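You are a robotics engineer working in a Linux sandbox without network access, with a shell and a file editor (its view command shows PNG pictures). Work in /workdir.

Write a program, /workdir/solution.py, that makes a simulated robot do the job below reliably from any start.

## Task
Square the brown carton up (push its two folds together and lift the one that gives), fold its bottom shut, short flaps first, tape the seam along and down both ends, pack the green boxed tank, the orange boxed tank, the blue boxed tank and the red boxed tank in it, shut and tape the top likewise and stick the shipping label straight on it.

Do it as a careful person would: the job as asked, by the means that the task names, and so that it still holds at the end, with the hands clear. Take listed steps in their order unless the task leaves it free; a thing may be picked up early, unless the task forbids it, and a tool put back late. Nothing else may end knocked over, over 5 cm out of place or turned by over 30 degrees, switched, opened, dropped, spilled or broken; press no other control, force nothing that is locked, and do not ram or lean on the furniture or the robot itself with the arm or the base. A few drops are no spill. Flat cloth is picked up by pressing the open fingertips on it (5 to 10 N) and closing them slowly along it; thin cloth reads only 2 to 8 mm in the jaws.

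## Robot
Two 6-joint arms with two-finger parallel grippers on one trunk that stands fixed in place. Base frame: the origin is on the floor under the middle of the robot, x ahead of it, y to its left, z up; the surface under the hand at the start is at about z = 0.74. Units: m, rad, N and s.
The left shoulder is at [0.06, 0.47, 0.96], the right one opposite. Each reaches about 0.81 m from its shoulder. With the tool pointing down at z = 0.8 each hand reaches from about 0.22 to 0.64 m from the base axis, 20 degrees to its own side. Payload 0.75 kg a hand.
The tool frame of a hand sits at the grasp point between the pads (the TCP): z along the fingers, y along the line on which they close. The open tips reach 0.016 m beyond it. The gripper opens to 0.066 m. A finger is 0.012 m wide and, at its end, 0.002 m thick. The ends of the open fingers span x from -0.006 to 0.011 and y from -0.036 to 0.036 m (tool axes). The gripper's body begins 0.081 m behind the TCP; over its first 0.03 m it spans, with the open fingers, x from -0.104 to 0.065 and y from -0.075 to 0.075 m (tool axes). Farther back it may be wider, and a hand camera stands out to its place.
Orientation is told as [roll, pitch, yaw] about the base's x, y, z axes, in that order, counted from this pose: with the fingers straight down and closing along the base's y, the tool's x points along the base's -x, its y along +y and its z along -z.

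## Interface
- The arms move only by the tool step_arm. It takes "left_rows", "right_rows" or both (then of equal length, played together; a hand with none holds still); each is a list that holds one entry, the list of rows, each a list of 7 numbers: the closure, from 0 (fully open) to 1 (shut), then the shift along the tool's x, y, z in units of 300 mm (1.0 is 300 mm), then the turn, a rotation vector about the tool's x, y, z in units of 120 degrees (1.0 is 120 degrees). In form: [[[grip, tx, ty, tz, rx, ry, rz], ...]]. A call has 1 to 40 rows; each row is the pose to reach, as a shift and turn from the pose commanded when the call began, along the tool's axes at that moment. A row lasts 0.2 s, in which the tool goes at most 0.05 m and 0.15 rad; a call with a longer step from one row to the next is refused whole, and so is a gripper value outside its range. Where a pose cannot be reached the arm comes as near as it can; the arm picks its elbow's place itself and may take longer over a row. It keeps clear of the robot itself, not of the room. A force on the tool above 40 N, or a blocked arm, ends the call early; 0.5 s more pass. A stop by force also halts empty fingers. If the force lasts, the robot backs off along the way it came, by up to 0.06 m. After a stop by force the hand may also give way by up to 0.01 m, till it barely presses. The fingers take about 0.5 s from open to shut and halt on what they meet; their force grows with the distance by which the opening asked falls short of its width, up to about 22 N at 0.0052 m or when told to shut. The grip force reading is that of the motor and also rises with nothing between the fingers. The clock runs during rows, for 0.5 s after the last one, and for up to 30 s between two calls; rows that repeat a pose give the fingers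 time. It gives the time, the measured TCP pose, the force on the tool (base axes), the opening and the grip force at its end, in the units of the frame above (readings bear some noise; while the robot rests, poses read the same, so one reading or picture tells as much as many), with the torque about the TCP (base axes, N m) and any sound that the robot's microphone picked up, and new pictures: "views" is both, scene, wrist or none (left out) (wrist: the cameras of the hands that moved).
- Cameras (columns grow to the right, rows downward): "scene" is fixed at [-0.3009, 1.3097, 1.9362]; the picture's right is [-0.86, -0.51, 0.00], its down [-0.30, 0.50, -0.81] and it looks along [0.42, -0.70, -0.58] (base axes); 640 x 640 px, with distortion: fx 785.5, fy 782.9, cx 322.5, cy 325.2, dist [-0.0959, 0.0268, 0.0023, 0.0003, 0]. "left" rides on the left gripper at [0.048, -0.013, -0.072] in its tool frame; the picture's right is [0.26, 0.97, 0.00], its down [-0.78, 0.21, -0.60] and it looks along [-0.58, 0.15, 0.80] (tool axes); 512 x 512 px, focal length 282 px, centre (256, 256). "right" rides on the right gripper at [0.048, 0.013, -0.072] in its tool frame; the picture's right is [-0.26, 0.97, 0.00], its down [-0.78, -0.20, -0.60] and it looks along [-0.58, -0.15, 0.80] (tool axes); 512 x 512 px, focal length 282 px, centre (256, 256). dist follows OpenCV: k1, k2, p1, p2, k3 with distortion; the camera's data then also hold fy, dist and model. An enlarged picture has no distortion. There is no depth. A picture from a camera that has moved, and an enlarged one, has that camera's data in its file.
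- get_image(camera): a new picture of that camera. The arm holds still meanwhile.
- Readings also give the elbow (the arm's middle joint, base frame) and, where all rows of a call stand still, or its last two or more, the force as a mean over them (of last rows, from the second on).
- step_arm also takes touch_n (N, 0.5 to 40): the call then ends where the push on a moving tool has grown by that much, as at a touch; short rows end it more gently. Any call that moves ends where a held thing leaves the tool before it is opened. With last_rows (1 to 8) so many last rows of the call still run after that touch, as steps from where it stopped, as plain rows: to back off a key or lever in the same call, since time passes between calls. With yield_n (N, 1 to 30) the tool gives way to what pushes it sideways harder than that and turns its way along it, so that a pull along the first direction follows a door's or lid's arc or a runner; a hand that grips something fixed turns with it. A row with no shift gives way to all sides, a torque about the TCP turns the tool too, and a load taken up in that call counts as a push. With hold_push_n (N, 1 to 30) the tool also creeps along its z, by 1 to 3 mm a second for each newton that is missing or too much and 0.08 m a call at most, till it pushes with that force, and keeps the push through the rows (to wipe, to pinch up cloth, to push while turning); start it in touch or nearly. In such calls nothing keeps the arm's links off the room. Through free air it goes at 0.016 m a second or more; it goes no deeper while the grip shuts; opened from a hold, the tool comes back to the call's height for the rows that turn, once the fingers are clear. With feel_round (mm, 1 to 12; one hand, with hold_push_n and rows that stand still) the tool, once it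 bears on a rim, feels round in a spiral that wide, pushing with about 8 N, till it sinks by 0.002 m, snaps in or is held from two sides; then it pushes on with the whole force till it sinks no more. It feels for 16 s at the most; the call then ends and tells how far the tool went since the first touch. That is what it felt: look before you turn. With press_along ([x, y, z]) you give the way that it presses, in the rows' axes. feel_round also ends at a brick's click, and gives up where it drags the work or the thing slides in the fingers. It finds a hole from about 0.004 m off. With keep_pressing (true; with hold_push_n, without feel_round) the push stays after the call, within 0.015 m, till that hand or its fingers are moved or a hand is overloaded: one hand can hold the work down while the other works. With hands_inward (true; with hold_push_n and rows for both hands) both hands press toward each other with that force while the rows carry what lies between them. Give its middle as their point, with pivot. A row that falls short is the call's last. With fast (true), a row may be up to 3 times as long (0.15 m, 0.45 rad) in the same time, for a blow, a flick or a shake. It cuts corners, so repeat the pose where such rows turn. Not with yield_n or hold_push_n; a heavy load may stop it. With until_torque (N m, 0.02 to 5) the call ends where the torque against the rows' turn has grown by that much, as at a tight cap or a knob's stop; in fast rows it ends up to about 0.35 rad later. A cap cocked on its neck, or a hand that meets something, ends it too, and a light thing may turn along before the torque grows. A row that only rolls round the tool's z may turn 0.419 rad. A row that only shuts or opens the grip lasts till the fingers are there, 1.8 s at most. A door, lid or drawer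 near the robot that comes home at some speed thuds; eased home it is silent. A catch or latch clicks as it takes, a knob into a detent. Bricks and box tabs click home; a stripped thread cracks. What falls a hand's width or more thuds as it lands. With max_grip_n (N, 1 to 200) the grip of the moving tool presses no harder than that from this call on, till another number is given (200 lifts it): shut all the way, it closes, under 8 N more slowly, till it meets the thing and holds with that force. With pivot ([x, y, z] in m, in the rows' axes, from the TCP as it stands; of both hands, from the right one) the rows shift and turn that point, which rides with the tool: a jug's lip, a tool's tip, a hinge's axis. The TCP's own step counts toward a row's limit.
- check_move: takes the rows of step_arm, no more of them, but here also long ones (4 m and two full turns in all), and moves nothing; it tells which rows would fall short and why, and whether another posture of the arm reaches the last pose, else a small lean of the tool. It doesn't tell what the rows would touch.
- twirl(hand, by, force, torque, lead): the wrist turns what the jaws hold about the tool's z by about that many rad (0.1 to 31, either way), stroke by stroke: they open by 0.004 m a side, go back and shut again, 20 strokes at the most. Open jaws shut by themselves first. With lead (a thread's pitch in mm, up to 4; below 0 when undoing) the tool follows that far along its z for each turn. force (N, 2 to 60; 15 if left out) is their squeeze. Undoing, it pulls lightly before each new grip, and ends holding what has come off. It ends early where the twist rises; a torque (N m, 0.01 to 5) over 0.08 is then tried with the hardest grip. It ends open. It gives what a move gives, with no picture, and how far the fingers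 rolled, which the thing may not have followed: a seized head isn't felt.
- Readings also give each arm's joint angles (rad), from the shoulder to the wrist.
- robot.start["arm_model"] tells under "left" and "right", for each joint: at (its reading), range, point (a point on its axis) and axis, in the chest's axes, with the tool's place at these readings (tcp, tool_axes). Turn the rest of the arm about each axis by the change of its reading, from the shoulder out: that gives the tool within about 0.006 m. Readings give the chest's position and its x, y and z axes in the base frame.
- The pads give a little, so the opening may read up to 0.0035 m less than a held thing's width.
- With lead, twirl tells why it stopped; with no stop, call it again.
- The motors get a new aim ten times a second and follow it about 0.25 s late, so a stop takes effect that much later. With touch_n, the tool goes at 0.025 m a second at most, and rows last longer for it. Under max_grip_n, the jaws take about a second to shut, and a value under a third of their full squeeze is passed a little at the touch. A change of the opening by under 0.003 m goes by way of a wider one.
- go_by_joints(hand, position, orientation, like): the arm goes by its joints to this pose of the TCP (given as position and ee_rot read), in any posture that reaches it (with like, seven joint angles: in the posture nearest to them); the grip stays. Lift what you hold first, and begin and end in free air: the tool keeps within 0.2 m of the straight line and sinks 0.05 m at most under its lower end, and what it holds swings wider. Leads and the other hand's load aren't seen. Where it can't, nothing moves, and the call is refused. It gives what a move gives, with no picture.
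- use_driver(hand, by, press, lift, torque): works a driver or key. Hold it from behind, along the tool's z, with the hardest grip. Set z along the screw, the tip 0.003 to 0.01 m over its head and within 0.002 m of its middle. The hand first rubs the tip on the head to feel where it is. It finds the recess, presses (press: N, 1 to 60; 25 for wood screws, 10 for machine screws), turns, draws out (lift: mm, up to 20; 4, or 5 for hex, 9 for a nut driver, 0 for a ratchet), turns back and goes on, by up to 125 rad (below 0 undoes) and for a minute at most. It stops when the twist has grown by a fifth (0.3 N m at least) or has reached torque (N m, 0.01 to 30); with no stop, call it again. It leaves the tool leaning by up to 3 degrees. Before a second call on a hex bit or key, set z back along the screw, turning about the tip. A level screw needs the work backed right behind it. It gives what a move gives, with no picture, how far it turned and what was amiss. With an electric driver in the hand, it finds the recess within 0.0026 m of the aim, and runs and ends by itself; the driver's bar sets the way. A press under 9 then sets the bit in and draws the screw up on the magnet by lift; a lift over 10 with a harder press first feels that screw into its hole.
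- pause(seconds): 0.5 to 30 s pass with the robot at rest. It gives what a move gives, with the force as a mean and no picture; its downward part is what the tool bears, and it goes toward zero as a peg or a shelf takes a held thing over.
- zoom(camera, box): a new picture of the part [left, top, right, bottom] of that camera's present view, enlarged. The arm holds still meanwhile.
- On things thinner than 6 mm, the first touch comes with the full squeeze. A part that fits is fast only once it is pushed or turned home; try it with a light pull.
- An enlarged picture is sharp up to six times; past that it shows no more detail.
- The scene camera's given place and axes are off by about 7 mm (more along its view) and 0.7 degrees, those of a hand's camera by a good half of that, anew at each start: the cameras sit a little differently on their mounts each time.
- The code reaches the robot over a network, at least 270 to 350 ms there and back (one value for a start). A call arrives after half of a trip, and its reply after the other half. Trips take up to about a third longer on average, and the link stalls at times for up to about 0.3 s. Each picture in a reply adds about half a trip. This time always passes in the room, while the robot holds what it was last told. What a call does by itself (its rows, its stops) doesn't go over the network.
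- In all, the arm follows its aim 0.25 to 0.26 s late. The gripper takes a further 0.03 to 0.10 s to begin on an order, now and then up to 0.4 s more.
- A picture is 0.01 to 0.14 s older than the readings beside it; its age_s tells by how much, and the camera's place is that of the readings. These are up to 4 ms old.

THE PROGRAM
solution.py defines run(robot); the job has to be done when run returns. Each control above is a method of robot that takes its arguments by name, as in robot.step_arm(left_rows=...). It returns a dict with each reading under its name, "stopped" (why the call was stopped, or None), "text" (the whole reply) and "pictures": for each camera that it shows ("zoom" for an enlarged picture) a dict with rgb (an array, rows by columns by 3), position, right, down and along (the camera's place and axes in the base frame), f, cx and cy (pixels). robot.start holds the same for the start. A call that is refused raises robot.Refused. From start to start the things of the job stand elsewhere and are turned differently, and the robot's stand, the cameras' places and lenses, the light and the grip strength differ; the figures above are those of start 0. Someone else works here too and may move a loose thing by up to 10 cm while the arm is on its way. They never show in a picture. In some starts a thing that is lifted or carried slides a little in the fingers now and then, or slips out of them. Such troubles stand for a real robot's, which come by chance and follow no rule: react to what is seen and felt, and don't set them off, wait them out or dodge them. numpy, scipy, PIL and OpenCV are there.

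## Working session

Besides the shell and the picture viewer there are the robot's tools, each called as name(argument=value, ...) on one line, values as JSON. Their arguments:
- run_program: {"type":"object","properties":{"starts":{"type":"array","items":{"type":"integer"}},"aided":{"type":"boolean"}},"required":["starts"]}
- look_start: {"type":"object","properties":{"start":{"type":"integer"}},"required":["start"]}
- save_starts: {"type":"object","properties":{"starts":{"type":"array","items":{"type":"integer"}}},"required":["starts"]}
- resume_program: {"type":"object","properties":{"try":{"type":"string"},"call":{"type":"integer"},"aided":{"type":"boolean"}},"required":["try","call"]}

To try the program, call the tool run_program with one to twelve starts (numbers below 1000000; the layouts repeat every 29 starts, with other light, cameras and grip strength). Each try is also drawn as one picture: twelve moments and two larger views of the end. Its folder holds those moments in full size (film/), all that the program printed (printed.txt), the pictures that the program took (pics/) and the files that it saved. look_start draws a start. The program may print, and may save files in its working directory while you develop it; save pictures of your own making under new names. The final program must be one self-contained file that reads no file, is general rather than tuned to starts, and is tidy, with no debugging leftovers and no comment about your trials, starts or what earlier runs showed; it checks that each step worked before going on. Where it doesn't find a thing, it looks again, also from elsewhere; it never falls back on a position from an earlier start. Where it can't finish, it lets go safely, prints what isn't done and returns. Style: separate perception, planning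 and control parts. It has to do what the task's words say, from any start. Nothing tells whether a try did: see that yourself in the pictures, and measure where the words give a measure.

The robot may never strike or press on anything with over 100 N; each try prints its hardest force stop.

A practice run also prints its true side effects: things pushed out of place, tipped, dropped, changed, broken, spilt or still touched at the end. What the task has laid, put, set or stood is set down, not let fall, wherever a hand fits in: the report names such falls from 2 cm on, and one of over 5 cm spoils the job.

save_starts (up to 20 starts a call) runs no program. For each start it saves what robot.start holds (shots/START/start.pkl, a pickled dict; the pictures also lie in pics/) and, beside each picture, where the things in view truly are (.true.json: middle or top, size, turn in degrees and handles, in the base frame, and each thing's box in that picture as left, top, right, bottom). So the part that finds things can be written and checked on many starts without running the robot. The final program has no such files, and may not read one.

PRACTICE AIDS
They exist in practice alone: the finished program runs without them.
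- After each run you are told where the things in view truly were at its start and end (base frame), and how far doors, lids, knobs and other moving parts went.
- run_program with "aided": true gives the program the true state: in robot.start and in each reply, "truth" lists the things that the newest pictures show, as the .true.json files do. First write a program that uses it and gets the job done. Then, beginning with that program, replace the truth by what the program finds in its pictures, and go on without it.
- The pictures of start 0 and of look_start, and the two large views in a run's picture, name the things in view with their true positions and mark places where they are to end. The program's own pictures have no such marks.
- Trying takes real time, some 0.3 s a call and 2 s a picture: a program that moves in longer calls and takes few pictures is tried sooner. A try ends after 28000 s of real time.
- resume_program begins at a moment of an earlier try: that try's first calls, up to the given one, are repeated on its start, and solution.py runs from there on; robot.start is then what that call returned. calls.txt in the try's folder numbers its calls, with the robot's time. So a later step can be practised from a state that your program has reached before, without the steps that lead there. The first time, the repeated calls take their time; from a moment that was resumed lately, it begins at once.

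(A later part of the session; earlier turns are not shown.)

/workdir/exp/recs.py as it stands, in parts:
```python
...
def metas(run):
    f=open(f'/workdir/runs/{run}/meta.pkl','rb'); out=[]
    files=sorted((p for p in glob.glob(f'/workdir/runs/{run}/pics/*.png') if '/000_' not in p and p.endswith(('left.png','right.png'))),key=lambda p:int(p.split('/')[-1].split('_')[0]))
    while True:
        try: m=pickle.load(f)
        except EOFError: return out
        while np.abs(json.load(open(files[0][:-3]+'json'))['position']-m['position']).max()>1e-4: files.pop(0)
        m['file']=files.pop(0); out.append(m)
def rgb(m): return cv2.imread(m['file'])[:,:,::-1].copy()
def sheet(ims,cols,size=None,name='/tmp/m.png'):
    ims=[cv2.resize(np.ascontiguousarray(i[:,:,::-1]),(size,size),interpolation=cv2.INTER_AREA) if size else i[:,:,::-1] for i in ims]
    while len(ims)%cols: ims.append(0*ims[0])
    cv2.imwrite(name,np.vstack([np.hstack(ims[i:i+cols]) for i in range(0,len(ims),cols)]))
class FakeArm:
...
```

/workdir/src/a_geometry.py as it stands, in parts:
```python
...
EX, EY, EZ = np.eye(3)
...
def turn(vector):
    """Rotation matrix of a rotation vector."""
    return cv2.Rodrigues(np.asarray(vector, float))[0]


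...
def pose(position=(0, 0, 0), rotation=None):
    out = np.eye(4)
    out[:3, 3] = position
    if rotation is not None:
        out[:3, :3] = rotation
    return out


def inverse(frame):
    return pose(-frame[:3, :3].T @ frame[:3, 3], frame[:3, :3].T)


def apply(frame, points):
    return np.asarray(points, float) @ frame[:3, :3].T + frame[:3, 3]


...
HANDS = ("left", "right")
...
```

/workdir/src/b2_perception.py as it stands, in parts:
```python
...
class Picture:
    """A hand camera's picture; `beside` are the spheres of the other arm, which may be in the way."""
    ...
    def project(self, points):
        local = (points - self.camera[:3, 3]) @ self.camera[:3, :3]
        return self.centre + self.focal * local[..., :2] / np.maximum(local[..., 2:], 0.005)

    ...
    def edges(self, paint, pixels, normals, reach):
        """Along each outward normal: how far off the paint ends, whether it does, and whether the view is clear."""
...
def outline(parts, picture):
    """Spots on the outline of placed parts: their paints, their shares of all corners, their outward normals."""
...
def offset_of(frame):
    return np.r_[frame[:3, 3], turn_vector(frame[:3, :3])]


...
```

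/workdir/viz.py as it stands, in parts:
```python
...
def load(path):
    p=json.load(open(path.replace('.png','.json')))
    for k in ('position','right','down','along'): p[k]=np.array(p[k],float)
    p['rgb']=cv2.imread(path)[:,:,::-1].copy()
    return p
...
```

```bash
cd /workdir && cat exp/recs.py exp/survey.py /tmp/c2.py /tmp/c3.py; cat loc.py camview.py
```

```text
import pickle,numpy as np
for _f in sorted(__import__('glob').glob('/workdir/src/*.py'),key=lambda p:p.replace('_','0')): exec(compile(open(_f).read(),_f,'exec'))
np.set_printoptions(precision=4,suppress=True,linewidth=200)
def recs(run):
    f=open(f'/workdir/runs/{run}/rec.pkl','rb'); out=[]
    while True:
        try:
            x=pickle.load(f); out+=x if isinstance(x,list) else [x]
        except EOFError: return out
def with_commands(run):
    cmd={h:None for h in HANDS}
    for r in recs(run):
        a=r.get('args',{}); moved=[]
        if 'cmd' in r and 'tag' in r:
            if r.get('stopped'): return
            if r['tag'] in('move','joints'): r['n']=0; yield r,r['cmd'],list(HANDS)
            continue
        if r.get('call')=='go_by_joints':
            cmd[a['hand']]=pose(a['position'],rotation_from_reading(a['orientation'])); moved=[a['hand']]
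        elif r.get('call')=='step_arm':
            for h in HANDS:
                if h+'_rows' in a:
                    row=np.array(a[h+'_rows'][0][-1]); moved.append(h)
                    if cmd[h] is not None: cmd[h]=cmd[h]@pose(row[1:4]*.3,turn(row[4:]*120*DEG))
                    if r.get('stopped') or 'hold_push_n' in a: cmd[h]=None
            if 'back' in r['text']: cmd={h:None for h in HANDS}
        yield r,dict(cmd),moved
def cams(run):
    f=open(f'/workdir/runs/{run}/cams.pkl','rb'); out=[]
    while True:
        try: out.append(pickle.load(f))
        except EOFError: return out
def hit(c,u,v,n,d):
    r=c['cam'][:3,:3]@[(u-c['cx'])/c['f'],(v-c['cy'])/c['f'],1]; o=c['cam'][:3,3]
    return o+r*(d-o@n)/(r@n)
import glob,json
def metas(run):
    f=open(f'/workdir/runs/{run}/meta.pkl','rb'); out=[]
    files=sorted((p for p in glob.glob(f'/workdir/runs/{run}/pics/*.png') if '/000_' not in p and p.endswith(('left.png','right.png'))),key=lambda p:int(p.split('/')[-1].split('_')[0]))
    while True:
        try: m=pickle.load(f)
        except EOFError: return out
        while np.abs(json.load(open(files[0][:-3]+'json'))['position']-m['position']).max()>1e-4: files.pop(0)
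        m['file']=files.pop(0); out.append(m)
def rgb(m): return cv2.imread(m['file'])[:,:,::-1].copy()
def sheet(ims,cols,size=None,name='/tmp/m.png'):
    ims=[cv2.resize(np.ascontiguousarray(i[:,:,::-1]),(size,size),interpolation=cv2.INTER_AREA) if size else i[:,:,::-1] for i in ims]
    while len(ims)%cols: ims.append(0*ims[0])
    cv2.imwrite(name,np.vstack([np.hstack(ims[i:i+cols]) for i in range(0,len(ims),cols)]))
class FakeArm:
    def __init__(s,h): s.hand=h; s.zero=np.zeros(6); s.mount=CAMERA_MOUNT[h]; s.gain=np.ones(3)
def pictures_of(run):
    arms={h:FakeArm(h) for h in HANDS}; out=[]
    for m in metas(run):
        a=arms[m['h']]; a.reading,a.width=m['reading'],m['width']; vars(a).update(m.get('cal',{}))
        p=Picture(dict(m,rgb=rgb(m)),a,m.get('beside',(np.zeros((0,3)),[]))); p.meta=m; out.append(p)
    return arms,out
def draw(p,parts,frame=np.eye(4),im=None,k=1):
    im=cv2.resize(np.clip(p.rgb*(.6+.4*p.clear[...,None])+40*(1-p.clear[...,None])*EZ,0,255).astype(np.uint8),None,fx=k,fy=k) if im is None else im
    parts=[(a,apply(frame,c)) for a,c in parts]; paints,sh,n=outline(parts,p); px=p.project(sh@np.vstack([c for _,c in parts]))
    for a in set(paints):
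        o,f,c=p.edges(a,px[paints==a],n[paints==a],2)
        for u,ff,cc in zip(px[paints==a],f,c): cv2.circle(im,np.round((u+.5)*k-.5).astype(int).tolist(),1,(0,255,0) if ff else (255,0,0) if cc else (0,160,255),-1)
    return im
def true(p,name): return [t for t in p.meta['truth'] if t['name']==name]
SIDE={'left':1,'right':-1}
def view(h,target,az,dip,dist,spin=0):
    m=CAMERA_MOUNT[h]; R=aim(az,dip,spin)@axes(m[:3,:3]@[0,-.3,1],x=EX).T
    return pose(np.asarray(target)-dist*heading(az*DEG,dip*DEG)-R@m[:3,3],R)
def vantage(h,target,az,dip,dist,spin):
    rng=np.random.default_rng(0)
    for k in range(300):
        T=view(h,target,*(np.array([az,dip,dist,spin])+rng.normal(size=4)*[20,8,.04,25]*k/100)); (q,_),sp=postures(h,T); c,r=arm_spheres(h,[q],hand_spheres(h,.066))
        if sp>.015 and joint_room(q)>.15 and q[4]>.4 and gaps_to(c,r,ROOM,(c+9,r)).min()>.03: return T
META=open('meta.pkl','wb')
def snap(g,h,tag,target,*v):
    g.travel(h,vantage(h,target,*v),ROOM,speed=.24,spin=.72,rest=1)
    if 'LOCAL' in globals(): return
    r=g.robot.get_image(camera=h)
    pickle.dump(dict(tag=tag,h=h,reading=g[h].reading,width=g[h].width,truth=r['truth'],**{k:v for k,v in r['pictures'][h].items() if k!='rgb'}),META); META.flush()
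def park(g,h): g.travel(h,forward(h,np.array([10*SIDE[h],-20,100,0,90,0])*DEG),ROOM)
def run(robot):
  g=Rig(Rec(robot))
  try:
    c=tr(g,'brown carton'); mid=np.array(c['centre'])+.08*heading(c['yaw']*DEG); g.sync(*HANDS); park(g,'right')
    for h in HANDS:
        s=-SIDE[h]
        for az,dip,dist,spin in((120,45,.38,-100),(-10,40,.37,0),(10,40,.4,-150),(40,40,.4,-130),(55,40,.4,90),(100,40,.36,90)): snap(g,h,'cal',mid,s*az,dip,dist,s*spin)
        if h=='left':
            snap(g,h,'tanks',[.45,.32,.76],0,50,.4,0); T=[t for t in g.robot.last['truth'] if t['name']=='boxed tank']
            for t in T[:2]: snap(g,h,'tank',t['centre'],-20,55,.22,0)
        else:
            snap(g,h,'tools',[.53,-.42,.78],0,60,.4,0); gun=tr(g,'red tape gun'); lab=tr(g,'shipping label')
            snap(g,h,'gun',gun['centre'],20,65,.24,0); snap(g,h,'label',lab['centre'],0,60,.18,0)
        park(g,h)
  except Exception: log(traceback.format_exc(limit=-2))
import sys,time; sys.path.insert(0,'exp')
import recs; from recs import *
import recs as R_
R_.FINGERS=int(sys.argv[1]); CAL={}
for s in(0,1,2,3,4,5,6,8):
  for name,parts in(('all',lying_parts([2*DEG])),('top',flat_top_parts()))[int(sys.argv[2]):]:
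    t0=time.time(); arms,P=pictures_of(f'052_start{s}'); C=[p for p in P if p.meta['tag']=='cal']
    for h in HANDS: arms[h].gain=colour_gain([p.raw for p in C if p.arm.hand==h])
    for p in P: p.develop()
    F=search(parts,TABLE,np.arange(.3,.6,.01),np.arange(-.15,.2,.01),np.arange(-30,31,3)*DEG,C)
    F,e,x,n=calibrate(arms,C,parts,F); t=[t for p in C for t in true(p,'brown carton')][0]
    print(s,name,((F[:3,3]-[*t['centre'][:2],.74])*1000).round(1),round(np.arctan2(F[1,0],F[0,0])/DEG-90-t['yaw'],1),len(e),n,np.sqrt(np.mean(e**2)).round(1),*[(x[k:k+12]*1000).round().astype(int) for k in(0,12)],round(time.time()-t0))
  CAL[s]={h:dict(zero=a.zero,mount=a.mount,gain=a.gain) for h,a in arms.items()}
pickle.dump(CAL,open('sim/cal.pkl','wb'))
import sys,time; sys.path.insert(0,'exp')
from recs import *
CAL=pickle.load(open('sim/cal.pkl','rb')); arms,P=pictures_of('052_start0'); ims=[]
for h in HANDS: vars(arms[h]).update(CAL[0][h])
for p in(P[7],P[16]):
    p.develop(); T=p.camera@inverse(p.arm.mount); im=draw(p,finger_parts(p.width,.025),T,im=cv2.resize((255*(p.raw/255)**.6).astype(np.uint8),None,fx=3,fy=3),k=3); ims.append(im[540:1020])
sheet(ims,1)
#!/usr/bin/env python3
"""loc.py [layout] [key=value..]: run solution.py on the local replica; t=1,2,3 draws those times; v=az,el,span"""
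import sys,os,time,traceback; sys.path.insert(0,'/workdir/sim')
import replica,numpy as np
kw=dict(a.split('=') for a in sys.argv[1:] if '=' in a); pos=[a for a in sys.argv[1:] if '=' not in a]
times=kw.pop('t',None); views=kw.pop('v','20,35,0.8'); cols=int(kw.pop('cols',4)); px=int(kw.pop('n',330)); quiet=kw.pop('q',None); src=kw.pop('src','/workdir/solution.py')
d=f'/tmp/loc{os.getpid()}'; os.makedirs(d,exist_ok=True); os.chdir(d)
S={'LOCAL':True}; exec(compile(open(src).read(),src,'exec'),S)
kw={k:eval(v) for k,v in kw.items()}
if S.get('RESUME'): kw['q0']={h:a['aim'] for h,a in S['pickle'].loads(S['RESUME'])['arms'].items()}
r=replica.Robot(int(pos[0]) if pos else 0,**kw); t0=time.time()
try: S['run'](r)
except Exception: traceback.print_exc(limit=-3)
if os.path.exists('log.txt'): os.system(f"sed 's/  */ /g' log.txt | tail -n {quiet or 200}")
r.report(); print(f'sim {r.d.time:.0f}s wall {time.time()-t0:.0f}s'); os.system(f'rm -r {d}')
if times:
    T=np.linspace(*eval(times.replace(':',','))) if ':' in times else eval('['+times+']')
    r.film(T,cols,px,views=[dict(zip(('az','el','span'),eval(v))) for v in views.split('/')])
#!/usr/bin/env python3
"""camview.py cols size [run]: log + upright montage of the pictures taken with look()/shot()"""
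import sys,glob,os,re; sys.path.insert(0,'/workdir/exp')
from recs import *
run=sys.argv[3] if len(sys.argv)>3 else os.path.basename(sorted(glob.glob('/workdir/runs/*'))[-1])
os.system('date +%T'); print(re.sub(' +',' ',open(f'/workdir/runs/{run}/log.txt').read()))
cols,size=int(sys.argv[1]),int(sys.argv[2]); ims=[]
for c in cams(run):
    im=cv2.resize(c['rgb'][:,:,::-1],(size,size),interpolation=cv2.INTER_AREA)
    if c.get('cam') is not None:
        up=c['cam'][2,:2]; k=int(round(np.arctan2(up[0],-up[1])/(np.pi/2))); im=np.rot90(im,k).copy()
    cv2.putText(im,str(c['n']),(3,14),0,0.5,(0,255,255)); ims.append(im)
while len(ims)%cols: ims.append(0*ims[0])
cv2.imwrite('/tmp/m.png',np.zeros((8,8,3),np.uint8))
if ims: cv2.imwrite('/tmp/m.png',np.vstack([np.hstack(ims[i:i+cols]) for i in range(0,len(ims),cols)]))
```

```bash
cd /workdir && cat sim/replica.py; cat sim/layouts.json | head -c 1500; ls runs | tail -20; ls runs/052_start0; ls shots
```

```text
"""My own rough MuJoCo replica of the cell, built from measurements, for designing motions."""
import mujoco,numpy as np,cv2,json,pickle,os
from scipy.spatial import ConvexHull
exec(open('/workdir/src/a_geometry.py').read())
K=np.array([62,240,210,78,37,12.0]); SAGK=np.array([43,380,330,60,150,30]); PLAY=np.array([0.003,0.011,0.009,0.002,0.002,0.003])
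MASSES=((1,0.79,(0.02,0,0.2)),(2,0.73,(0,0,0.186)),(5,0.72,(-0.008,0,0.1)))
MOUNT={"left": pose([0.0485,-0.013,-0.0725],turn([-0.5437,-0.418,1.265])),"right": pose([0.0482,0.013,-0.072],turn([-0.4476,-0.5825,1.76]))}
MUF=float(os.environ.get("MUF",.4))
def S(v): return ' '.join(f'{x:.6g}' for x in np.ravel(v))
def Q(R): return S(np.roll(Rotation.from_matrix(R).as_quat(),1))
def box(name,lo,hi,extra=''):
    lo,hi=np.array(lo,float),np.array(hi,float); return f'<geom name="{name}" type="box" pos="{S((lo+hi)/2)}" size="{S(abs(hi-lo)/2)}" {extra}/>'
def arm(h,play):
    c='class="arm"'; J=lambda j:f'<joint name="{h}{j}" axis="{S(JOINT_AXIS[j])}" frictionloss="{play[j]*K[j]}" damping="{K[j]*0.08}" armature="{[.15,.15,.1,.03,.02,.01][j]}" solreffriction="0.004 1" solimpfriction="0.999 0.9999 0.001"/>'
    s=1 if h=='right' else -1
    fing=''.join(f'<body name="{h}f{k}" gravcomp="1"><joint name="{h}f{k}" type="slide" axis="0 {1-2*k} 0" range="0 0.033" armature="1" damping="150"/><geom name="{h}.finger{k}" type="mesh" mesh="finger{k}" {c} mass="0.02" priority="1" friction="{MUF} 0.002 0.0001" condim="4"/></body>' for k in(0,1))
    return f'''<body pos="{S(SHOULDER[h])}" gravcomp="1">{J(0)}<geom name="{h}.base" type="cylinder" size="0.05 0.03" {c} mass=".2"/>
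<body gravcomp="1">{J(1)}<geom name="{h}.upper" type="capsule" fromto="0 0 0.02 0 0 0.3" size="0.025" {c} mass=".79"/>
<body pos="{S(LINK[1])}" gravcomp="1">{J(2)}<geom name="{h}.elbow" size="0.045" {c} mass=".2"/><geom name="{h}.fore" type="capsule" fromto="0 0 0.03 0 0 0.26" size="0.028" {c} mass=".5"/>
<body pos="0 0 0.3" gravcomp="1">{J(3)}<geom name="{h}.wrist" size="0.038" {c} mass=".1"/><body gravcomp="1">{J(4)}<geom name="{h}.wrist2" type="capsule" fromto="0 0 0 0 0 0.03" size="0.03" {c} mass=".1"/>
<body name="{h}tool" pos="0 0 {HAND_LENGTH}" gravcomp="1">{J(5)}
{box(h+'.motor',(-.03,-.03,-.165),(.03,.03,-.096),c+' mass=".35"')}{box(h+'.rail',(-.02,-.075,-.096),(.02,.075,-.072),c+' mass=".1"')}
{box(h+'.bracket',(-.104,-.024,-.137),(-.06,.024,-.092),c+' mass=".05"')}{box(h+'.strut',(-.06,-.012,-.137),(-.03,.012,-.115),c+' mass=".01"')}{box(h+'.cam',(.041,s*.015-.012,-.092),(.065,s*.015+.012,-.068),c+' mass=".01"')}{fing}
</body></body></body></body></body></body>'''.replace('class="arm"',f'class="arm" contype="{2 if s>0 else 4}" conaffinity="{5 if s>0 else 3}"')
def wall(name,L,H,inner,P):
    """frame: x along the wall from its hinge, y inward, z up"""
    m=lambda a:f'class="card" mass="{a*P["density"]}"'; out=box('carton.'+name,(0,-.003,-H),(L,0,H),m(L*2*H))
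    for e,s in(('top',1),('bottom',-1)):
        out+=f'<body name="{name} {e}" pos="0 0 {s*H}"><joint name="{name} {e}" axis="{-s} 0 0" range="{P["flap_range"]}" stiffness="{P["kflap"]*L}" damping="{0.03*L}" frictionloss="{P["frf"]*L}" armature="2e-4" solreffriction="0.003 1" solimpfriction="0.9999 0.9999 0.001"/>'+box(f'carton.{name}-{e}',(.003,-.003,0),(L-.003,0,s*.0795),m(L*.08))+'</body>'
    return out+inner
def carton(T,P):
    hinge=lambda n,s:f'<joint name="{n}" axis="0 0 {s}" ref="{np.pi/2}" range="{2*DEG} {P["wall_max"]*DEG}" stiffness="{P["kwall"] if n=="w0" else 0}" frictionloss="{P["fr"]*.38 if n=="w0" else 0}" damping="0.004" armature="2e-4" solreffriction="0.003 1" solimpfriction="0.9999 0.9999 0.001"/>'
    R=turn(EZ*np.pi/2); nest=lambda n,j,s,L,inner:f'<body name="{n}" pos="{L} 0 0" quat="{Q(R)}">{hinge(j,s)}{inner}</body>'
    x=nest('left','w0',-1,.25,wall('left',.16,.047,nest('back','w1',1,.16,wall('back',.25,.0505,nest('right','w2',-1,.25,wall('right',.16,.047,'',P)),P)),P))
    return f'<body name="front" pos="{S(T[:3,3])}" quat="{Q(T[:3,:3])}"><freejoint/>'+wall('front',.25,.0505,x,P)+'</body>'
PARAMS=dict(density=0.52,kwall=0.35,kflap=1.5,fr=0.16,frf=0.55,keep=0.78,give=0.55,flap_range='-2.2 3.0',wall_max=135,mu=0.35,mu_card=0.4)
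def layout(n):
    p=f'/workdir/sim/layouts.json'; return json.load(open(p))[str(n)]
class Robot:
    class Refused(Exception): pass
    def __init__(s,n=0,seed=0,noise=1.0,**over):
        P=s.P=dict(PARAMS,**over); L=s.L=layout(n); rng=s.rng=np.random.default_rng(seed); rx,ry=L['room']
        free=lambda name,c,yaw,g:f'<body name="{name}" pos="{S(c)}" quat="{Q(turn(EZ*yaw*DEG))}"><freejoint/>{g}</body>'
        c,yaw=L['carton']; R=turn(EZ*(yaw+90)*DEG)@np.c_[EY,EZ,EX]; T=pose(np.array([c[0],c[1],.7431])-.125*R[:,0],R); th0=2*DEG
        if 'at' in P:   # x, y, yaw, turn about the long axis (0 lying, 90 bottom up, -90 upright), wall angle
            x,y,yaw,tip,th0=P['at']; th0*=DEG; R=turn(EZ*(yaw+90)*DEG)@turn(EY*tip*DEG)@np.c_[EY,EZ,EX]
            T=pose(np.array([x,y,{0:.7431,90:.8701,-90:.7936}[tip]])-.125*R[:,0]-(tip!=0)*.08*R[:,1],R)
        cols=dict(green='.2 .45 .15 1',orange='.9 .5 .1 1',blue='.1 .3 .7 1',red='.7 .15 .12 1')
        things=''.join(free('tank '+k,[*v[0][:2],.7611],v[1],box('tank.'+k,(-.0575,-.026,-.021),(.0575,.026,.021),f'mass=".08" rgba="{cols[k]}"')) for k,v in L['tanks'].items())
        things+=free('gun',[*L['gun'][0][:2],.7691],L['gun'][1],box('gun.handle',(-.1535,-.0295,-.015),(-.031,-.0075,.015),'mass=".06" rgba=".7 .1 .1 1"')+box('gun.plate',(-.041,-.04,-.029),(.08,.021,-.027),'mass=".05" rgba=".8 .8 .8 1"')+box('gun.plate2',(.08,-.055,-.029),(.14,-.03,-.027),'mass=".02" rgba=".8 .8 .8 1"')+'<geom name="gun.roll" type="cylinder" pos=".031 .009 0" size=".0535 .025" mass=".19" rgba=".7 .45 .15 1"/><geom name="gun.roller" type="cylinder" pos=".141 -.05 0" size=".012 .026" mass=".02" rgba=".1 .1 .1 1" priority="2" friction=".15"/>'+box('gun.blade',(.128,-.03,-.025),(.131,-.025,.025),'mass=".003"'))
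        lc,ly=L['label']; d=heading((ly+90)*DEG)
        things+=free('feeder',[*(np.array(lc)+.026*d)[:2],.7776],ly+90,box('feeder',(-.059,-.06,-.0375),(.059,.06,.0375),'mass=".6" rgba=".12 .13 .16 1"')+box('label',(-.083,-.038,.037),(.031,.038,.038),'mass=".001" rgba="1 1 1 1"'))
        st=box('table',(.24+rx,-.53+ry-.1,.70),(.78+rx,.5+ry,.74),'rgba=".6 .66 .72 1"')+box('stand',(-.2,-.65,.7),(.19,.65,.83),'rgba=".2 .2 .2 1"')+box('wall',(.8+rx,-1,.7),(.82+rx,1,1.2),'rgba=".85 .85 .8 1"')
        st+=f'<geom name="leaflet" type="box" pos="{.655+rx} {.26+ry} .873" size=".003 .21 .149" euler="0 0.47 0" rgba=".95 .95 .9 1"/>'
        fv=lambda k:S([[x,(1-2*k)*y,z] for z,xs,t in((.016,(-.002,.008),.002),(-.03,(-.019,.019),.022),(-.05,(-.027,.027),.0255),(-.072,(-.02,.02),.0255)) for x in xs for y in(0,t)])
        s.play={h:PLAY*(1+noise*rng.normal(0,.15,6)) for h in HANDS}; s.err={h:noise*rng.normal(0,.002,6) for h in HANDS}
        xml=f'''<mujoco><compiler angle="radian"/><option timestep="0.001" integrator="implicitfast" cone="elliptic" impratio="10"><flag multiccd="enable"/></option>
<default><geom friction="{P['mu']}" solref="0.003 1" solimp="0.97 0.995 0.0005"/><default class="arm"><geom rgba=".25 .25 .27 1" friction=".5"/></default><default class="card"><geom rgba=".72 .55 .35 1" friction="{min(P['mu'],P['mu_card'])}"/></default></default>
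<asset><mesh name="finger0" vertex="{fv(0)}"/><mesh name="finger1" vertex="{fv(1)}"/></asset>
<worldbody>{st}{things}{carton(T,P)}{''.join(arm(h,s.play[h]) for h in HANDS)}</worldbody>
<contact>{''.join(f'<exclude body1="{a}" body2="{b}"/>' for a,b in(('front','right'),('front','back'),('left','right')))}{''.join(f'<exclude body1="{h}f0" body2="{h}f1"/>' for h in HANDS)}</contact>
<equality><joint joint1="w1" joint2="w0" solref=".002 1" solimp=".999 .9999 .001"/><joint joint1="w2" joint2="w0" solref=".002 1" solimp=".999 .9999 .001"/>{''.join(f'<joint joint1="{h}f0" joint2="{h}f1" solref=".003 1" solimp=".99 .999 .001"/>' for h in HANDS)}</equality>
<actuator>{''.join(''.join(f'<position joint="{h}{j}" kp="{K[j]}"/>' for j in range(6))+''.join(f'<position joint="{h}f{k}" kp="8460" forcerange="-22 22"/>' for k in(0,1)) for h in HANDS)}</actuator></mujoco>'''
        m=s.m=mujoco.MjModel.from_xml_string(xml); d=s.d=mujoco.MjData(m)
        s.adr={h:m.joint(h+'0').qposadr[0] for h in HANDS}; s.dof={h:m.joint(h+'0').dofadr[0] for h in HANDS}
        s.flaps=[f'{w} {e}' for e in('bottom','top') for w in('front','left','back','right')]
        s.creases=np.array([m.joint(n).qposadr[0] for n in['w0']+s.flaps]); m.qpos_spring[s.creases]=0; m.qpos_spring[s.creases[0]]=th0+((.085*np.cos(th0)-.05)/P['kwall'] if 'at' in P and P['at'][3]==0 else 0)
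        for n in('w0','w1','w2'): d.joint(n).qpos=th0
        for i,(n,a) in enumerate(zip(s.flaps,P.get('flaps',[]))):
            d.joint(n).qpos=a*DEG; m.qpos_spring[s.creases[i+1]]=a*DEG
            if i<P.get('taped',0): m.joint(n).stiffness=30
        s.qc={}; s.cmd={}; s.grip={h:0 for h in HANDS}
        for h in HANDS:
            s.qc[h]=P['q0'][h] if 'q0' in P else joints_from_reading(h,L['q'][h]); s.cmd[h]=forward(h,s.qc[h]); d.qpos[s.adr[h]:s.adr[h]+8]=[*(s.qc[h]+s.err[h]),.033,.033]
        s.queue=[]; s.touched={}; s.frames=[]; s.hulls={}; s.hook=None; s.wait(0.5); d.time=0; s.frames=[]; s.first={t['id']:t for t in s.truth()}; s.start=s.reply()
        s.start['pictures']={}
    def tick(s):
        m,d=s.m,s.d; s.queue.append({h:(s.qc[h].copy(),s.grip[h]) for h in HANDS}); now=s.queue[0]
        if len(s.queue)>8: s.queue.pop(0)
        for i,h in enumerate(HANDS):
            q,c=now[h]; d.ctrl[8*i:8*i+8]=[*(q+s.err[h]),*[.033*(1-c)-(.003 if c>=1 else 0)]*2]
            if len(s.frames)==0 or round(d.time/.02)%5==0:
                F=link_frames(h,q); t=np.zeros(6)
                for l,ms,cc in MASSES:
                    p=apply(F[l],cc)
                    for j in range(1,l+1): r=p-F[j][:3,3]; a=F[j][:3,:3]@JOINT_AXIS[j]; t[j]+=9.81*ms*(r[0]*a[1]-r[1]*a[0])
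                d.qfrc_applied[s.dof[h]:s.dof[h]+6]=t*K/SAGK
        mujoco.mj_step(m,d,20)
        a=d.qpos[s.creases]; r=m.qpos_spring[s.creases]; k=np.r_[s.P["keep"],[.56]*8]
        m.qpos_spring[s.creases]=np.clip(r,k*(a-s.P['give']),np.maximum(k*(a+s.P['give']),a+.3))
        for g1,g2 in d.contact.geom[d.contact.dist<0]:
            s.touched.setdefault((g1,g2),[]).append(d.time)
        if round(d.time/.02)%10==0: s.frames.append((d.time,d.qpos.copy()))
        if s.hook: s.hook(s)
    def wait(s,t):
        for _ in range(round(t/.02)): s.tick()
    def q(s,h): return s.d.qpos[s.adr[h]:s.adr[h]+6]-s.err[h]
    def wrench(s,h):
        mujoco.mj_rnePostConstraint(s.m,s.d); root=s.m.body(h+'tool').rootid[0]
        return np.r_[s.d.cfrc_ext[s.m.body_rootid==root,3:].sum(0),0,0,0]
    def body(s,n): b=s.d.body(n); return pose(b.xpos,b.xmat.reshape(3,3))
    def truth(s):
        def one(name,id,T,**k): return dict(name=name,id=id,centre=T[:3,3].round(3).tolist(),yaw=round(np.arctan2(T[1,0],T[0,0])/DEG),tilt=round(np.arccos(np.clip(T[2,2],-1,1))/DEG),pose=T,**k)
        F=s.body('front'); th=round(s.d.joint('w0').qpos[0]/DEG,1)
        out=[one('brown carton','carton',F@pose([.125,-.0015,0],np.c_[-EX,EZ,EY]))]
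        for w,L in(('left',.16),('back',.25),('right',.16)): out.append(dict(name=f'brown carton {w} wall',id=w,now=round(180-th,1) if w=='back' else th,centre=apply(s.body(w),[L/2,-.0015,0]).tolist(),axis=(-F[:3,2]).tolist()))
        for n in s.flaps:
            L=.25 if n[0] in'fb' else .16; B=s.body(n); out.append(dict(name=f'brown carton {n} flap',id=n,now=round(s.d.joint(n).qpos[0]/DEG,1),pivot=apply(B,[L/2,0,0]).tolist()))
        G=s.body('gun'); out.append(one('red tape gun','gun',G,handles=[apply(G,[-.0935,-.018,0]).tolist()]))
        out+=[one('boxed tank',k,s.body('tank '+k)) for k in s.L['tanks']]; out.append(one('shipping label','label',s.body('feeder')@pose([-.026,0,.0375],turn(-EZ*np.pi/2))))
        return out
    def reply(s,stopped=None):
        r=dict(stopped=stopped,text='',time=round(s.d.time,1),truth=s.truth())
        for h in HANDS:
            T=forward(h,s.q(h)); w=s.wrench(h)
            r.update({h+'_position':T[:3,3].tolist(),h+'_ee_rot':rotation_to_reading(T[:3,:3]),h+'_joint angles':np.round(joints_to_reading(h,s.q(h)),3).tolist(),h+'_ft_force':w[:3].round(1).tolist(),h+'_wrist_torque':w[3:].round(2).tolist(),h+'_width':round(s.d.qpos[s.adr[h]+6:s.adr[h]+8].sum(),4),h+'_grasp_force':0})
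        return r
    def solve(s,h,T,near):
        q,sp=nearest_posture(h,T,near); lim=np.minimum(q-JOINT_LOW,JOINT_HIGH-q)
        if sp<0 or lim.min()<0: s.bad(h,'REACH' if sp<0 else f'LIMIT{lim.argmin()}')
        return np.clip(q,JOINT_LOW,JOINT_HIGH)
    def bad(s,h,w): s.touched.setdefault((h,w),[]).append(s.d.time)
    def glide(s,to,t):
        a={h:s.qc[h] for h in to}; n=round(t/.02)
        for i in range(n):
            for h in to: s.qc[h]=a[h]+(to[h]-a[h])*(i+1)/n
            s.tick()
    def step_arm(s,**k):
        s.wait(.16); hs=[h for h in HANDS if h+'_rows' in k]; c0=dict(s.cmd); stopped=None
        for h in hs:
            if 'max_grip_n' in k: f=min(22,k['max_grip_n']); i=8*HANDS.index(h)+6; s.m.actuator_forcerange[i:i+2]=[-f,22]
        for i in range(len(k[hs[0]+'_rows'][0])):
            to={}; t=.2
            if k.get('hands_inward'):
                u=unit(s.cmd['left'][:3,3]-s.cmd['right'][:3,3])
                for h,v in(('left',-u),('right',u)): e=v*.0004*(k['hold_push_n']+2+s.wrench(h)[:3]@v); c0[h]=shifted(c0[h],e); s.cmd[h]=shifted(s.cmd[h],e)
            for h in hs:
                r=np.array(k[h+'_rows'][0][i]); T=c0[h]@pose(r[1:4]*.3,turn(r[4:]*120*DEG)); dd,da=apart(T,s.cmd[h])
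                if dd>.0501 or da>.1501: raise s.Refused('step')
                to[h]=s.solve(h,T,s.qc[h]); jump=np.abs(to[h]-s.qc[h]).max(); t=max(t,jump/2)
                if jump>0.5: s.bad(h,'WHIRL')
                if r[0]!=s.grip[h] and dd<1e-4: t=.6
                s.cmd[h]=T; s.grip[h]=r[0]
            s.glide(to,t)
            if max(np.linalg.norm(s.wrench(h)[:3]) for h in hs)>40:
                stopped='the force on the tool passed its limit'
                for h in hs: s.qc[h]=s.q(h).copy(); s.cmd[h]=forward(h,s.qc[h])
                break
        s.wait(.5); r=s.reply(stopped); s.wait(.16); return r
    def go_by_joints(s,hand,position,orientation,like=None):
        T=pose(position,rotation_from_reading(orientation)); q=s.solve(hand,T,joints_from_reading(hand,like)); s.cmd[hand]=T
        s.glide({hand:q},max(1.2,np.abs(q-s.qc[hand]).max()/1.2)); s.wait(.8); return s.reply()
    def pause(s,seconds): s.wait(seconds); return s.reply()
    def get_image(s,camera,box=None):
        r=s.reply(); r['pictures']={n:dict(rgb=np.zeros((512,512,3),np.uint8),f=282,cx=256,cy=256) for n in(camera,'zoom')}; return r
    zoom=get_image
    # ---- reports and drawing
    def report(s):
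        out={}
        for (a,b),ts in s.touched.items():
            if not isinstance(a,str):
                a,b=sorted([s.m.geom(a).name,s.m.geom(b).name]); ga,gb=a.split('.')[0],b.split('.')[0]
                if ga==gb=='carton' or ('table' in(a,b) and not {ga,gb}&set(HANDS)) or ('finger' in b and ga in('carton','gun')): continue
                if ga in('carton','gun') and gb not in HANDS: a=ga
            out.setdefault(f'{a}~{b}',[]).extend(ts)
        print('CONTACTS',*[f'{k}@{min(v):.1f}-{max(v):.1f}' for k,v in sorted(out.items(),key=lambda kv:min(kv[1]))])
        print('MOVED',*[f"{t['id']} {1000*np.linalg.norm(np.subtract(t['centre'],s.first[t['id']]['centre'])):.0f}" for t in s.truth() if 'yaw' in t and np.linalg.norm(np.subtract(t['centre'],s.first[t['id']]['centre']))>.004])
    def hull(s,g):
        if g not in s.hulls:
            m=s.m; z=m.geom_size[g]; t=m.geom_type[g]; A=np.arange(10)*np.pi/5
            if t==6: V=np.array([[x,y,w] for x in(-1,1) for y in(-1,1) for w in(-1,1)])*z
            elif t==7: i=m.geom_dataid[g]; V=m.mesh_vert[m.mesh_vertadr[i]:][:m.mesh_vertnum[i]].astype(float)
            else:
                rings=[(1,z[1])] if t==5 else [(1,z[1]*(t==3)+.3*z[0]),(.5,z[1]*(t==3)+.9*z[0])]
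                V=np.array([[r*z[0]*np.cos(a),r*z[0]*np.sin(a),w*h] for a in A for r,h in rings for w in(-1,1)])
            E=np.unique(ConvexHull(V).equations.round(4),axis=0); s.hulls[g]=(V,[(e,np.where(abs(V@e[:3]+e[3])<3e-4)[0]) for e in E])
        return s.hulls[g]
    def draw(s,time,az=0,el=35,at=(.42,0,.86),span=.8,n=400):
        t,q=min(s.frames,key=lambda f:abs(f[0]-time)); d=mujoco.MjData(s.m); d.qpos=q; mujoco.mj_kinematics(s.m,d)
        R=axes(heading(az*DEG,el*DEG),y=-EZ-.01*heading(az*DEG)); im=np.full((n,n,3),235,np.uint8); Z=np.full((n,n),9.,np.float32); sc=n/span; light=unit([-.3,-.5,-.8])
        for g in range(s.m.ngeom):
            name=s.m.geom(g).name
            if name=='wall' or (name=='stand' and el<20 and abs(az)<60) or (name=='leaflet' and abs(az)>110): continue
            V,faces=s.hull(g); G=R.T@d.geom_xmat[g].reshape(3,3); W=V@G.T+R.T@(d.geom_xpos[g]-at); px=W[:,:2]*sc+n/2
            for e,idx in faces:
                nn=G@e[:3]
                if nn[2]>-1e-2: continue
                P=cv2.convexHull(px[idx].round().astype(np.int32))[:,0]; lo=np.clip(P.min(0),0,n); hi=np.clip(P.max(0)+1,0,n)
                if (hi<=lo).any(): continue
                M=np.zeros((hi[1]-lo[1],hi[0]-lo[0]),np.uint8); cv2.fillConvexPoly(M,P-lo,1)
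                if s.m.geom_type[g]>=6: cv2.polylines(M,[P-lo],True,2)
                v,u=np.mgrid[lo[1]:hi[1],lo[0]:hi[0]]; p=W[idx[0]]; z=np.clip(p[2]-(nn[0]*((u-n/2)/sc-p[0])+nn[1]*((v-n/2)/sc-p[1]))/nn[2],W[idx,2].min(),W[idx,2].max())
                zz=Z[lo[1]:hi[1],lo[0]:hi[0]]; ok=(M>0)&(z<zz); zz[ok]=z[ok]; col=s.m.geom_rgba[g][2::-1]*255*(.55+.6*max(0,nn@light))
                im[lo[1]:hi[1],lo[0]:hi[0]][ok]=np.clip(np.where(M[ok][:,None]==2,col*.55,col),0,255)
        cv2.putText(im,f'{t:.1f}',(3,14),0,.5,(0,0,200)); return im
    def film(s,times,cols=4,n=360,out='/tmp/m.png',views=({},)):
        ims=[s.draw(t,n=n,**v) for v in views for t in times]
        while len(ims)%cols: ims.append(0*ims[0])
        cv2.imwrite(out,np.vstack([np.hstack(ims[i:i+cols]) for i in range(0,len(ims),cols)]))
{"0": {"room": [0.0, 0.0], "carton": [[0.44, 0.07, 0.742], -90.0], "label": [[0.555, -0.45, 0.815], -90.0], "gun": [[0.459, -0.316, 0.769], 2.0], "tanks": {"green": [[0.35, 0.275, 0.761], 3.0], "orange": [[0.32, 0.394, 0.761], 75.0], "blue": [[0.482, 0.33, 0.761], 173.0], "red": [[0.459, 0.461, 0.761], 29.0]}, "q": {"left": [0.482, -0.176, 0.0, 1.721, 0.0, 1.618, 0.48], "right": [1.121, 0.822, 0.0, 0.281, 0.002, 2.061, 1.114]}}, "1": {"room": [0.05, -0.05], "carton": [[0.43, 0.015, 0.742], -75.0], "label": [[0.602, -0.51, 0.815], -105.0], "gun": [[0.509, -0.366, 0.769], 2], "tanks": {"green": [[0.417, 0.205, 0.761], 3.0], "orange": [[0.393, 0.326, 0.761], 123.0], "blue": [[0.58, 0.212, 0.761], -79.0], "red": [[0.534, 0.356, 0.761], 113.0]}, "q": {"left": [0.564, 0.25, 0.0, 1.41, -0.002, 1.503, 0.56], "right": [0.956, 0.513, 0.0, 1.124, -0.002, 1.529, 0.949]}}, "2": {"room": [0, -0.05], "carton": [[0.462, 0.034, 0.742], -101.0], "label": [[0.596, -0.482, 0.815], -89.0],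 "gun": [[0.459, -0.366, 0.769], 2], "tanks": {"green": [[0.369, 0.257, 0.761], -93.0], "orange": [[0.403, 0.398, 0.761], -126.0], "blue": [[0.48, 0.229, 0.761], -20.0], "red": [[0.527, 0.382, 0.761], 98.0]}, "q": {"left": [0.52, -0.091, 0.0, 1.625, 0.0, 1.628, 0.518], "right": [1.087, 0.483, 0.0, 0.942, 0.002, 1.738, 1.079]}}, "3": {"room": [0.05, 0], "carton": [[0.441, 0.073, 0.742], -78.0], "label": [[0.721, -0.443, 0.815], -100.0], "gun": [[0.509, -0.316, 0.769], 2], "tanks": {"green": [[0.407, 0.259, 0.761]040_start0
041_start0
042_start0
043_start0
044_start0
045_start0
046_start0
047_start0
048_start0
049_start0
050_start0
051_start0
052_start0
052_start1
052_start2
052_start3
052_start4
052_start5
052_start6
052_start8
calls.txt
cams.pkl
film
film.png
log.txt
marks.pkl
meta.pkl
pics
printed.txt
rec.pkl
solution.py
0
1
2
3
4
5
6
7
8
9
```

View /workdir/start0/pics/000_scene.png

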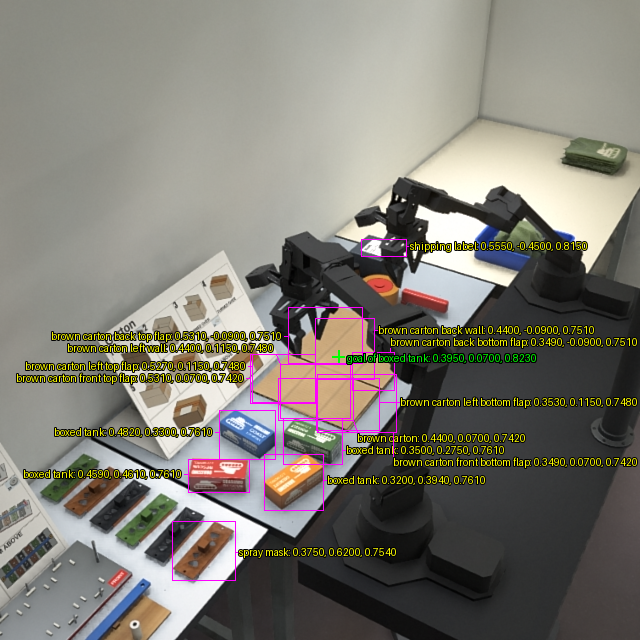

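```bash
cd /workdir && cat > /tmp/f1.py <<'E'
import sys,time; sys.path.insert(0,'exp')
from recs import *
ims=[]
for s in(0,1):
    M=metas(f'052_start{s}')
    for h in HANDS:
        st=np.array([rgb(m) for m in M if m['h']==h]).astype(float)
        ims.append((255*(np.percentile(st,70,axis=0)/255)**.6).astype(np.uint8))
sheet(ims,2)
E
python3 /tmp/f1.py
```

```text
(no output)
```

View /tmp/m.png

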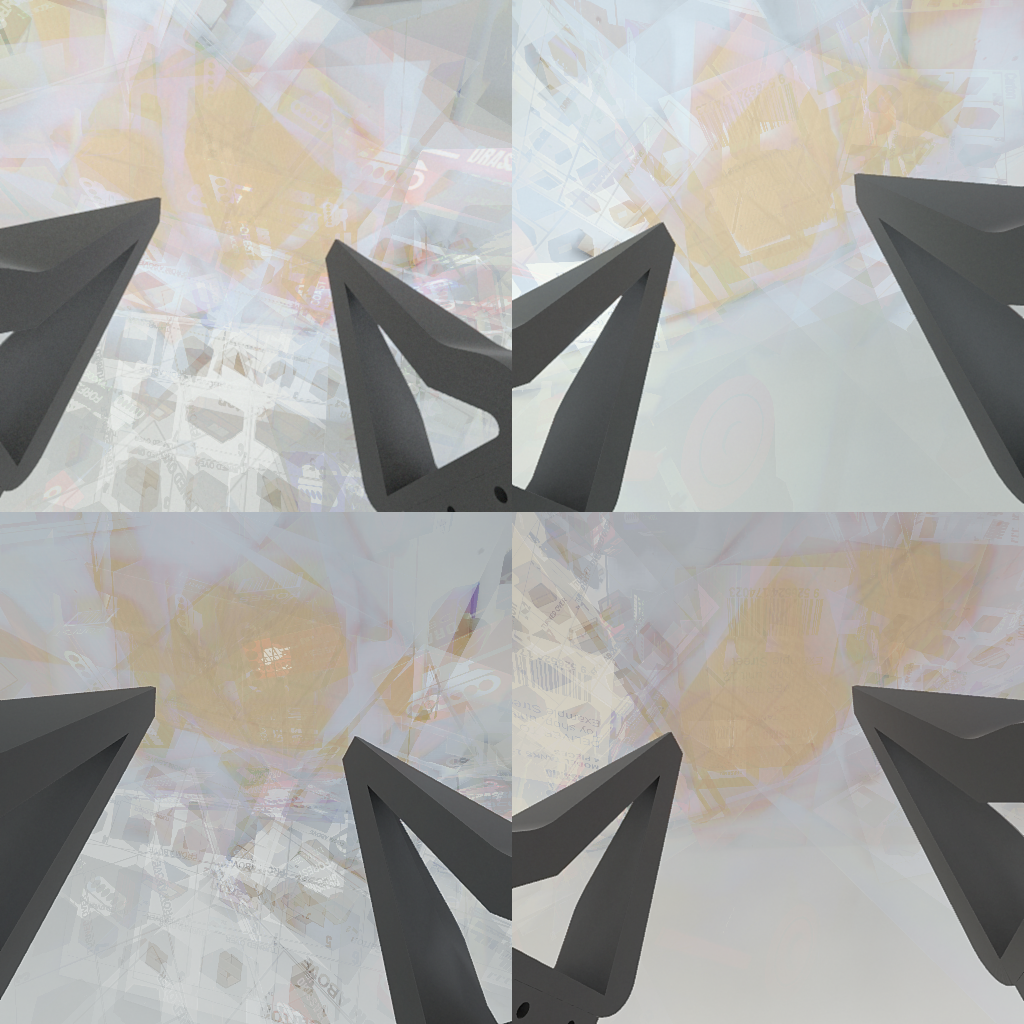

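```bash
cd /workdir && cat > /tmp/f2.py <<'E'
import sys,time; sys.path.insert(0,'exp')
from recs import *
CAL=pickle.load(open('sim/cal.pkl','rb'))
def fp(g,opening,length):
    xl,xh,t,a,b,c,o,z=g
    tip=box((xl,0,z),(xh,t,z)); root=tip+length*box((a,0,-1),(b,c,-1))
    return [("dark",(np.vstack([tip,root])+EY*(opening/2+o))*(1,s,1)) for s in(-1,1)]
P=[]
for s in CAL:
    M=metas(f'052_start{s}')
    for h in HANDS:
        ms=[m for m in M if m['h']==h]; a=FakeArm(h); a.reading=ms[0]['reading']; a.width=.066; a.gain=CAL[s][h]['gain']
        p=Picture(dict(ms[0],rgb=np.median([rgb(m) for m in ms],axis=0)),a,(np.zeros((0,3)),[])); p.s=s; P.append(p)
g0=np.array([-.002,.008,.002,-.3,.23,.42,0,.016]); g=g0.copy(); gs=np.array([.002,.002,.002,.1,.1,.1,1e-5,1e-5]); X=np.zeros((16,6)); sp=np.repeat([.004,.006],3); Ln=.04
for reach in(35,25,15,8,5,3,2,2):
    D=[]
    for p,x in zip(P,X):
        T=p.camera@inverse(p.arm.mount@pose(x[:3],turn(x[3:]))); parts=[(a,apply(T,c)) for a,c in fp(g,.066,Ln)]
        _,sh,n=outline(parts,p); C=np.vstack([c for _,c in parts]); tipw=sh[:,:8].sum(1)+sh[:,16:24].sum(1); sh,n=sh[tipw>0],n[tipw>0]
        px=p.project(sh@C); o,f,c=p.edges('dark',px,n,reach); f&=((px>reach+5)&(px<506-reach)).all(1); D.append((sh[f],n[f],(px*n).sum(1)[f]+o[f]))
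    def res(v):
        C=np.vstack([c for _,c in fp(g0+v[:8]*gs,.066,Ln)]); out=[]
        for p,x,(sh,n,d) in zip(P,v[8:].reshape(-1,6)*sp,D):
            out.append((p.project(sh@apply(p.camera@inverse(p.arm.mount@pose(x[:3],turn(x[3:]))),C))*n).sum(1)-d)
        return np.r_[np.concatenate(out)/max(1,reach/3),v]
    r=least_squares(res,np.r_[(g-g0)/gs,(X/sp).ravel()],loss='soft_l1',max_nfev=8); g=g0+r.x[:8]*gs; X=r.x[8:].reshape(-1,6)*sp
    print(reach,g,len(r.fun),np.median(np.abs(r.fun)))
for p,x in zip(P,X): print(p.s,p.arm.hand,(x*1000).round(1),(offset_of(inverse(p.arm.mount)@CAL[p.s][p.arm.hand]['mount'])*1000).round(1))
print(X.mean(0)*1000,X.std(0)*1000)
E
python3 /tmp/f2.py
```

```text
35 [-0.002   0.0082  0.0018 -0.1669  0.2283  0.3522 -0.      0.016 ] 1793 0.05749974381784893
25 [-0.002   0.0083  0.0009 -0.1728  0.2289  0.353  -0.      0.016 ] 1784 0.05703597427700174
15 [-0.002   0.0088 -0.0013 -0.1696  0.225   0.3625 -0.      0.016 ] 1767 0.07269150171757702
8 [ 0.0001  0.0089 -0.0026 -0.2822  0.2277  0.4153  0.      0.016 ] 1758 0.06625671443719128
5 [ 0.      0.0089 -0.0026 -0.2896  0.2344  0.3907  0.      0.016 ] 2022 0.08971394813456185
3 [-0.0003  0.0087 -0.0022 -0.272   0.2384  0.372   0.      0.016 ] 2016 0.1070839773333887
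2 [-0.0003  0.0088 -0.0023 -0.2747  0.2377  0.3759  0.      0.016 ] 1960 0.10388136407721049
2 [-0.0003  0.0088 -0.0022 -0.2732  0.2375  0.3758  0.      0.016 ] 1971 0.10414748213605662
0 left [ 4.2 -5.5 -0.9 14.8 -4.8 -1.1] [ 3.5 -4.8 -6.3  2.2  1.7  1.6]
0 right [ 0.4 -1.1  7.5  6.9 15.7  4.8] [ 2.6  0.3  2.7  8.1 -0.1  1.6]
1 left [  2.4  -2.9  10.9  -0.1 -14.4  -3.7] [ 1.  -2.4  7.2 -2.9 -1.3 -0.6]
1 right [0.  0.1 2.4 4.1 9.9 5.1] [ 1.7  1.7 -3.7  1.2 -0.6 -1.9]
2 left [ 4.9  1.6  8.1 -2.   2.1 -2. ] [4.7 3.3 4.9 1.3 6.7 2.2]
2 right [-0.1  2.9 -3.4  1.1 10.8  6.3] [ 2.3  3.3 -5.6  0.4 -1.1 -1.1]
3 left [  0.3   0.    2.3  -1.4 -13.4   1.1] [-1.7  0.7 -1.5 -2.9  1.7  4.4]
3 right [ 0.1  1.2  2.   1.9 19.  10.3] [ 1.9  3.  -3.6  1.3  6.2  4.2]
4 left [ -0.8   1.8   9.9  -9.3 -15.5  -6.2] [-2.9  3.   8.1 -1.7  0.4  2.5]
4 right [ 1.1 -1.9  6.9  2.2 14.2  0.2] [ 3.6 -1.7  4.   0.  -2.  -5.2]
5 left [ 3.  -3.6  4.2  5.4 -9.2 -9.3] [ 2.2 -4.1  4.3  0.5 -3.2 -0.1]
5 right [-2.7 -1.4  4.6 -2.2 14.1 -4.9] [-0.6 -0.6  0.8 -4.1 -1.6 -5.5]
6 left [ 2.8 -1.4  3.5  7.3 -1.8 -2.2] [ 1.5 -0.9  2.6  6.6  8.6  1.8]
6 right [-2.6 -0.7  5.8  1.2 16.5  4.3] [-0.4  0.2  2.   0.5  3.1 -0. ]
8 left [ 2.2  0.3 -0.2  2.9 -9.1 -6.8] [ 1.2  0.8 -1.   3.9 -1.1  1.9]
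8 right [-3.2  0.8 -0.6  2.5 12.   2.8] [-1.4  1.8 -5.2  0.6  0.4 -1.2]
[ 0.7505 -0.6154  3.9223  2.2133  2.874  -0.0859] [ 2.3315  2.1186  3.9598  5.0766 12.0633  5.2572]
```

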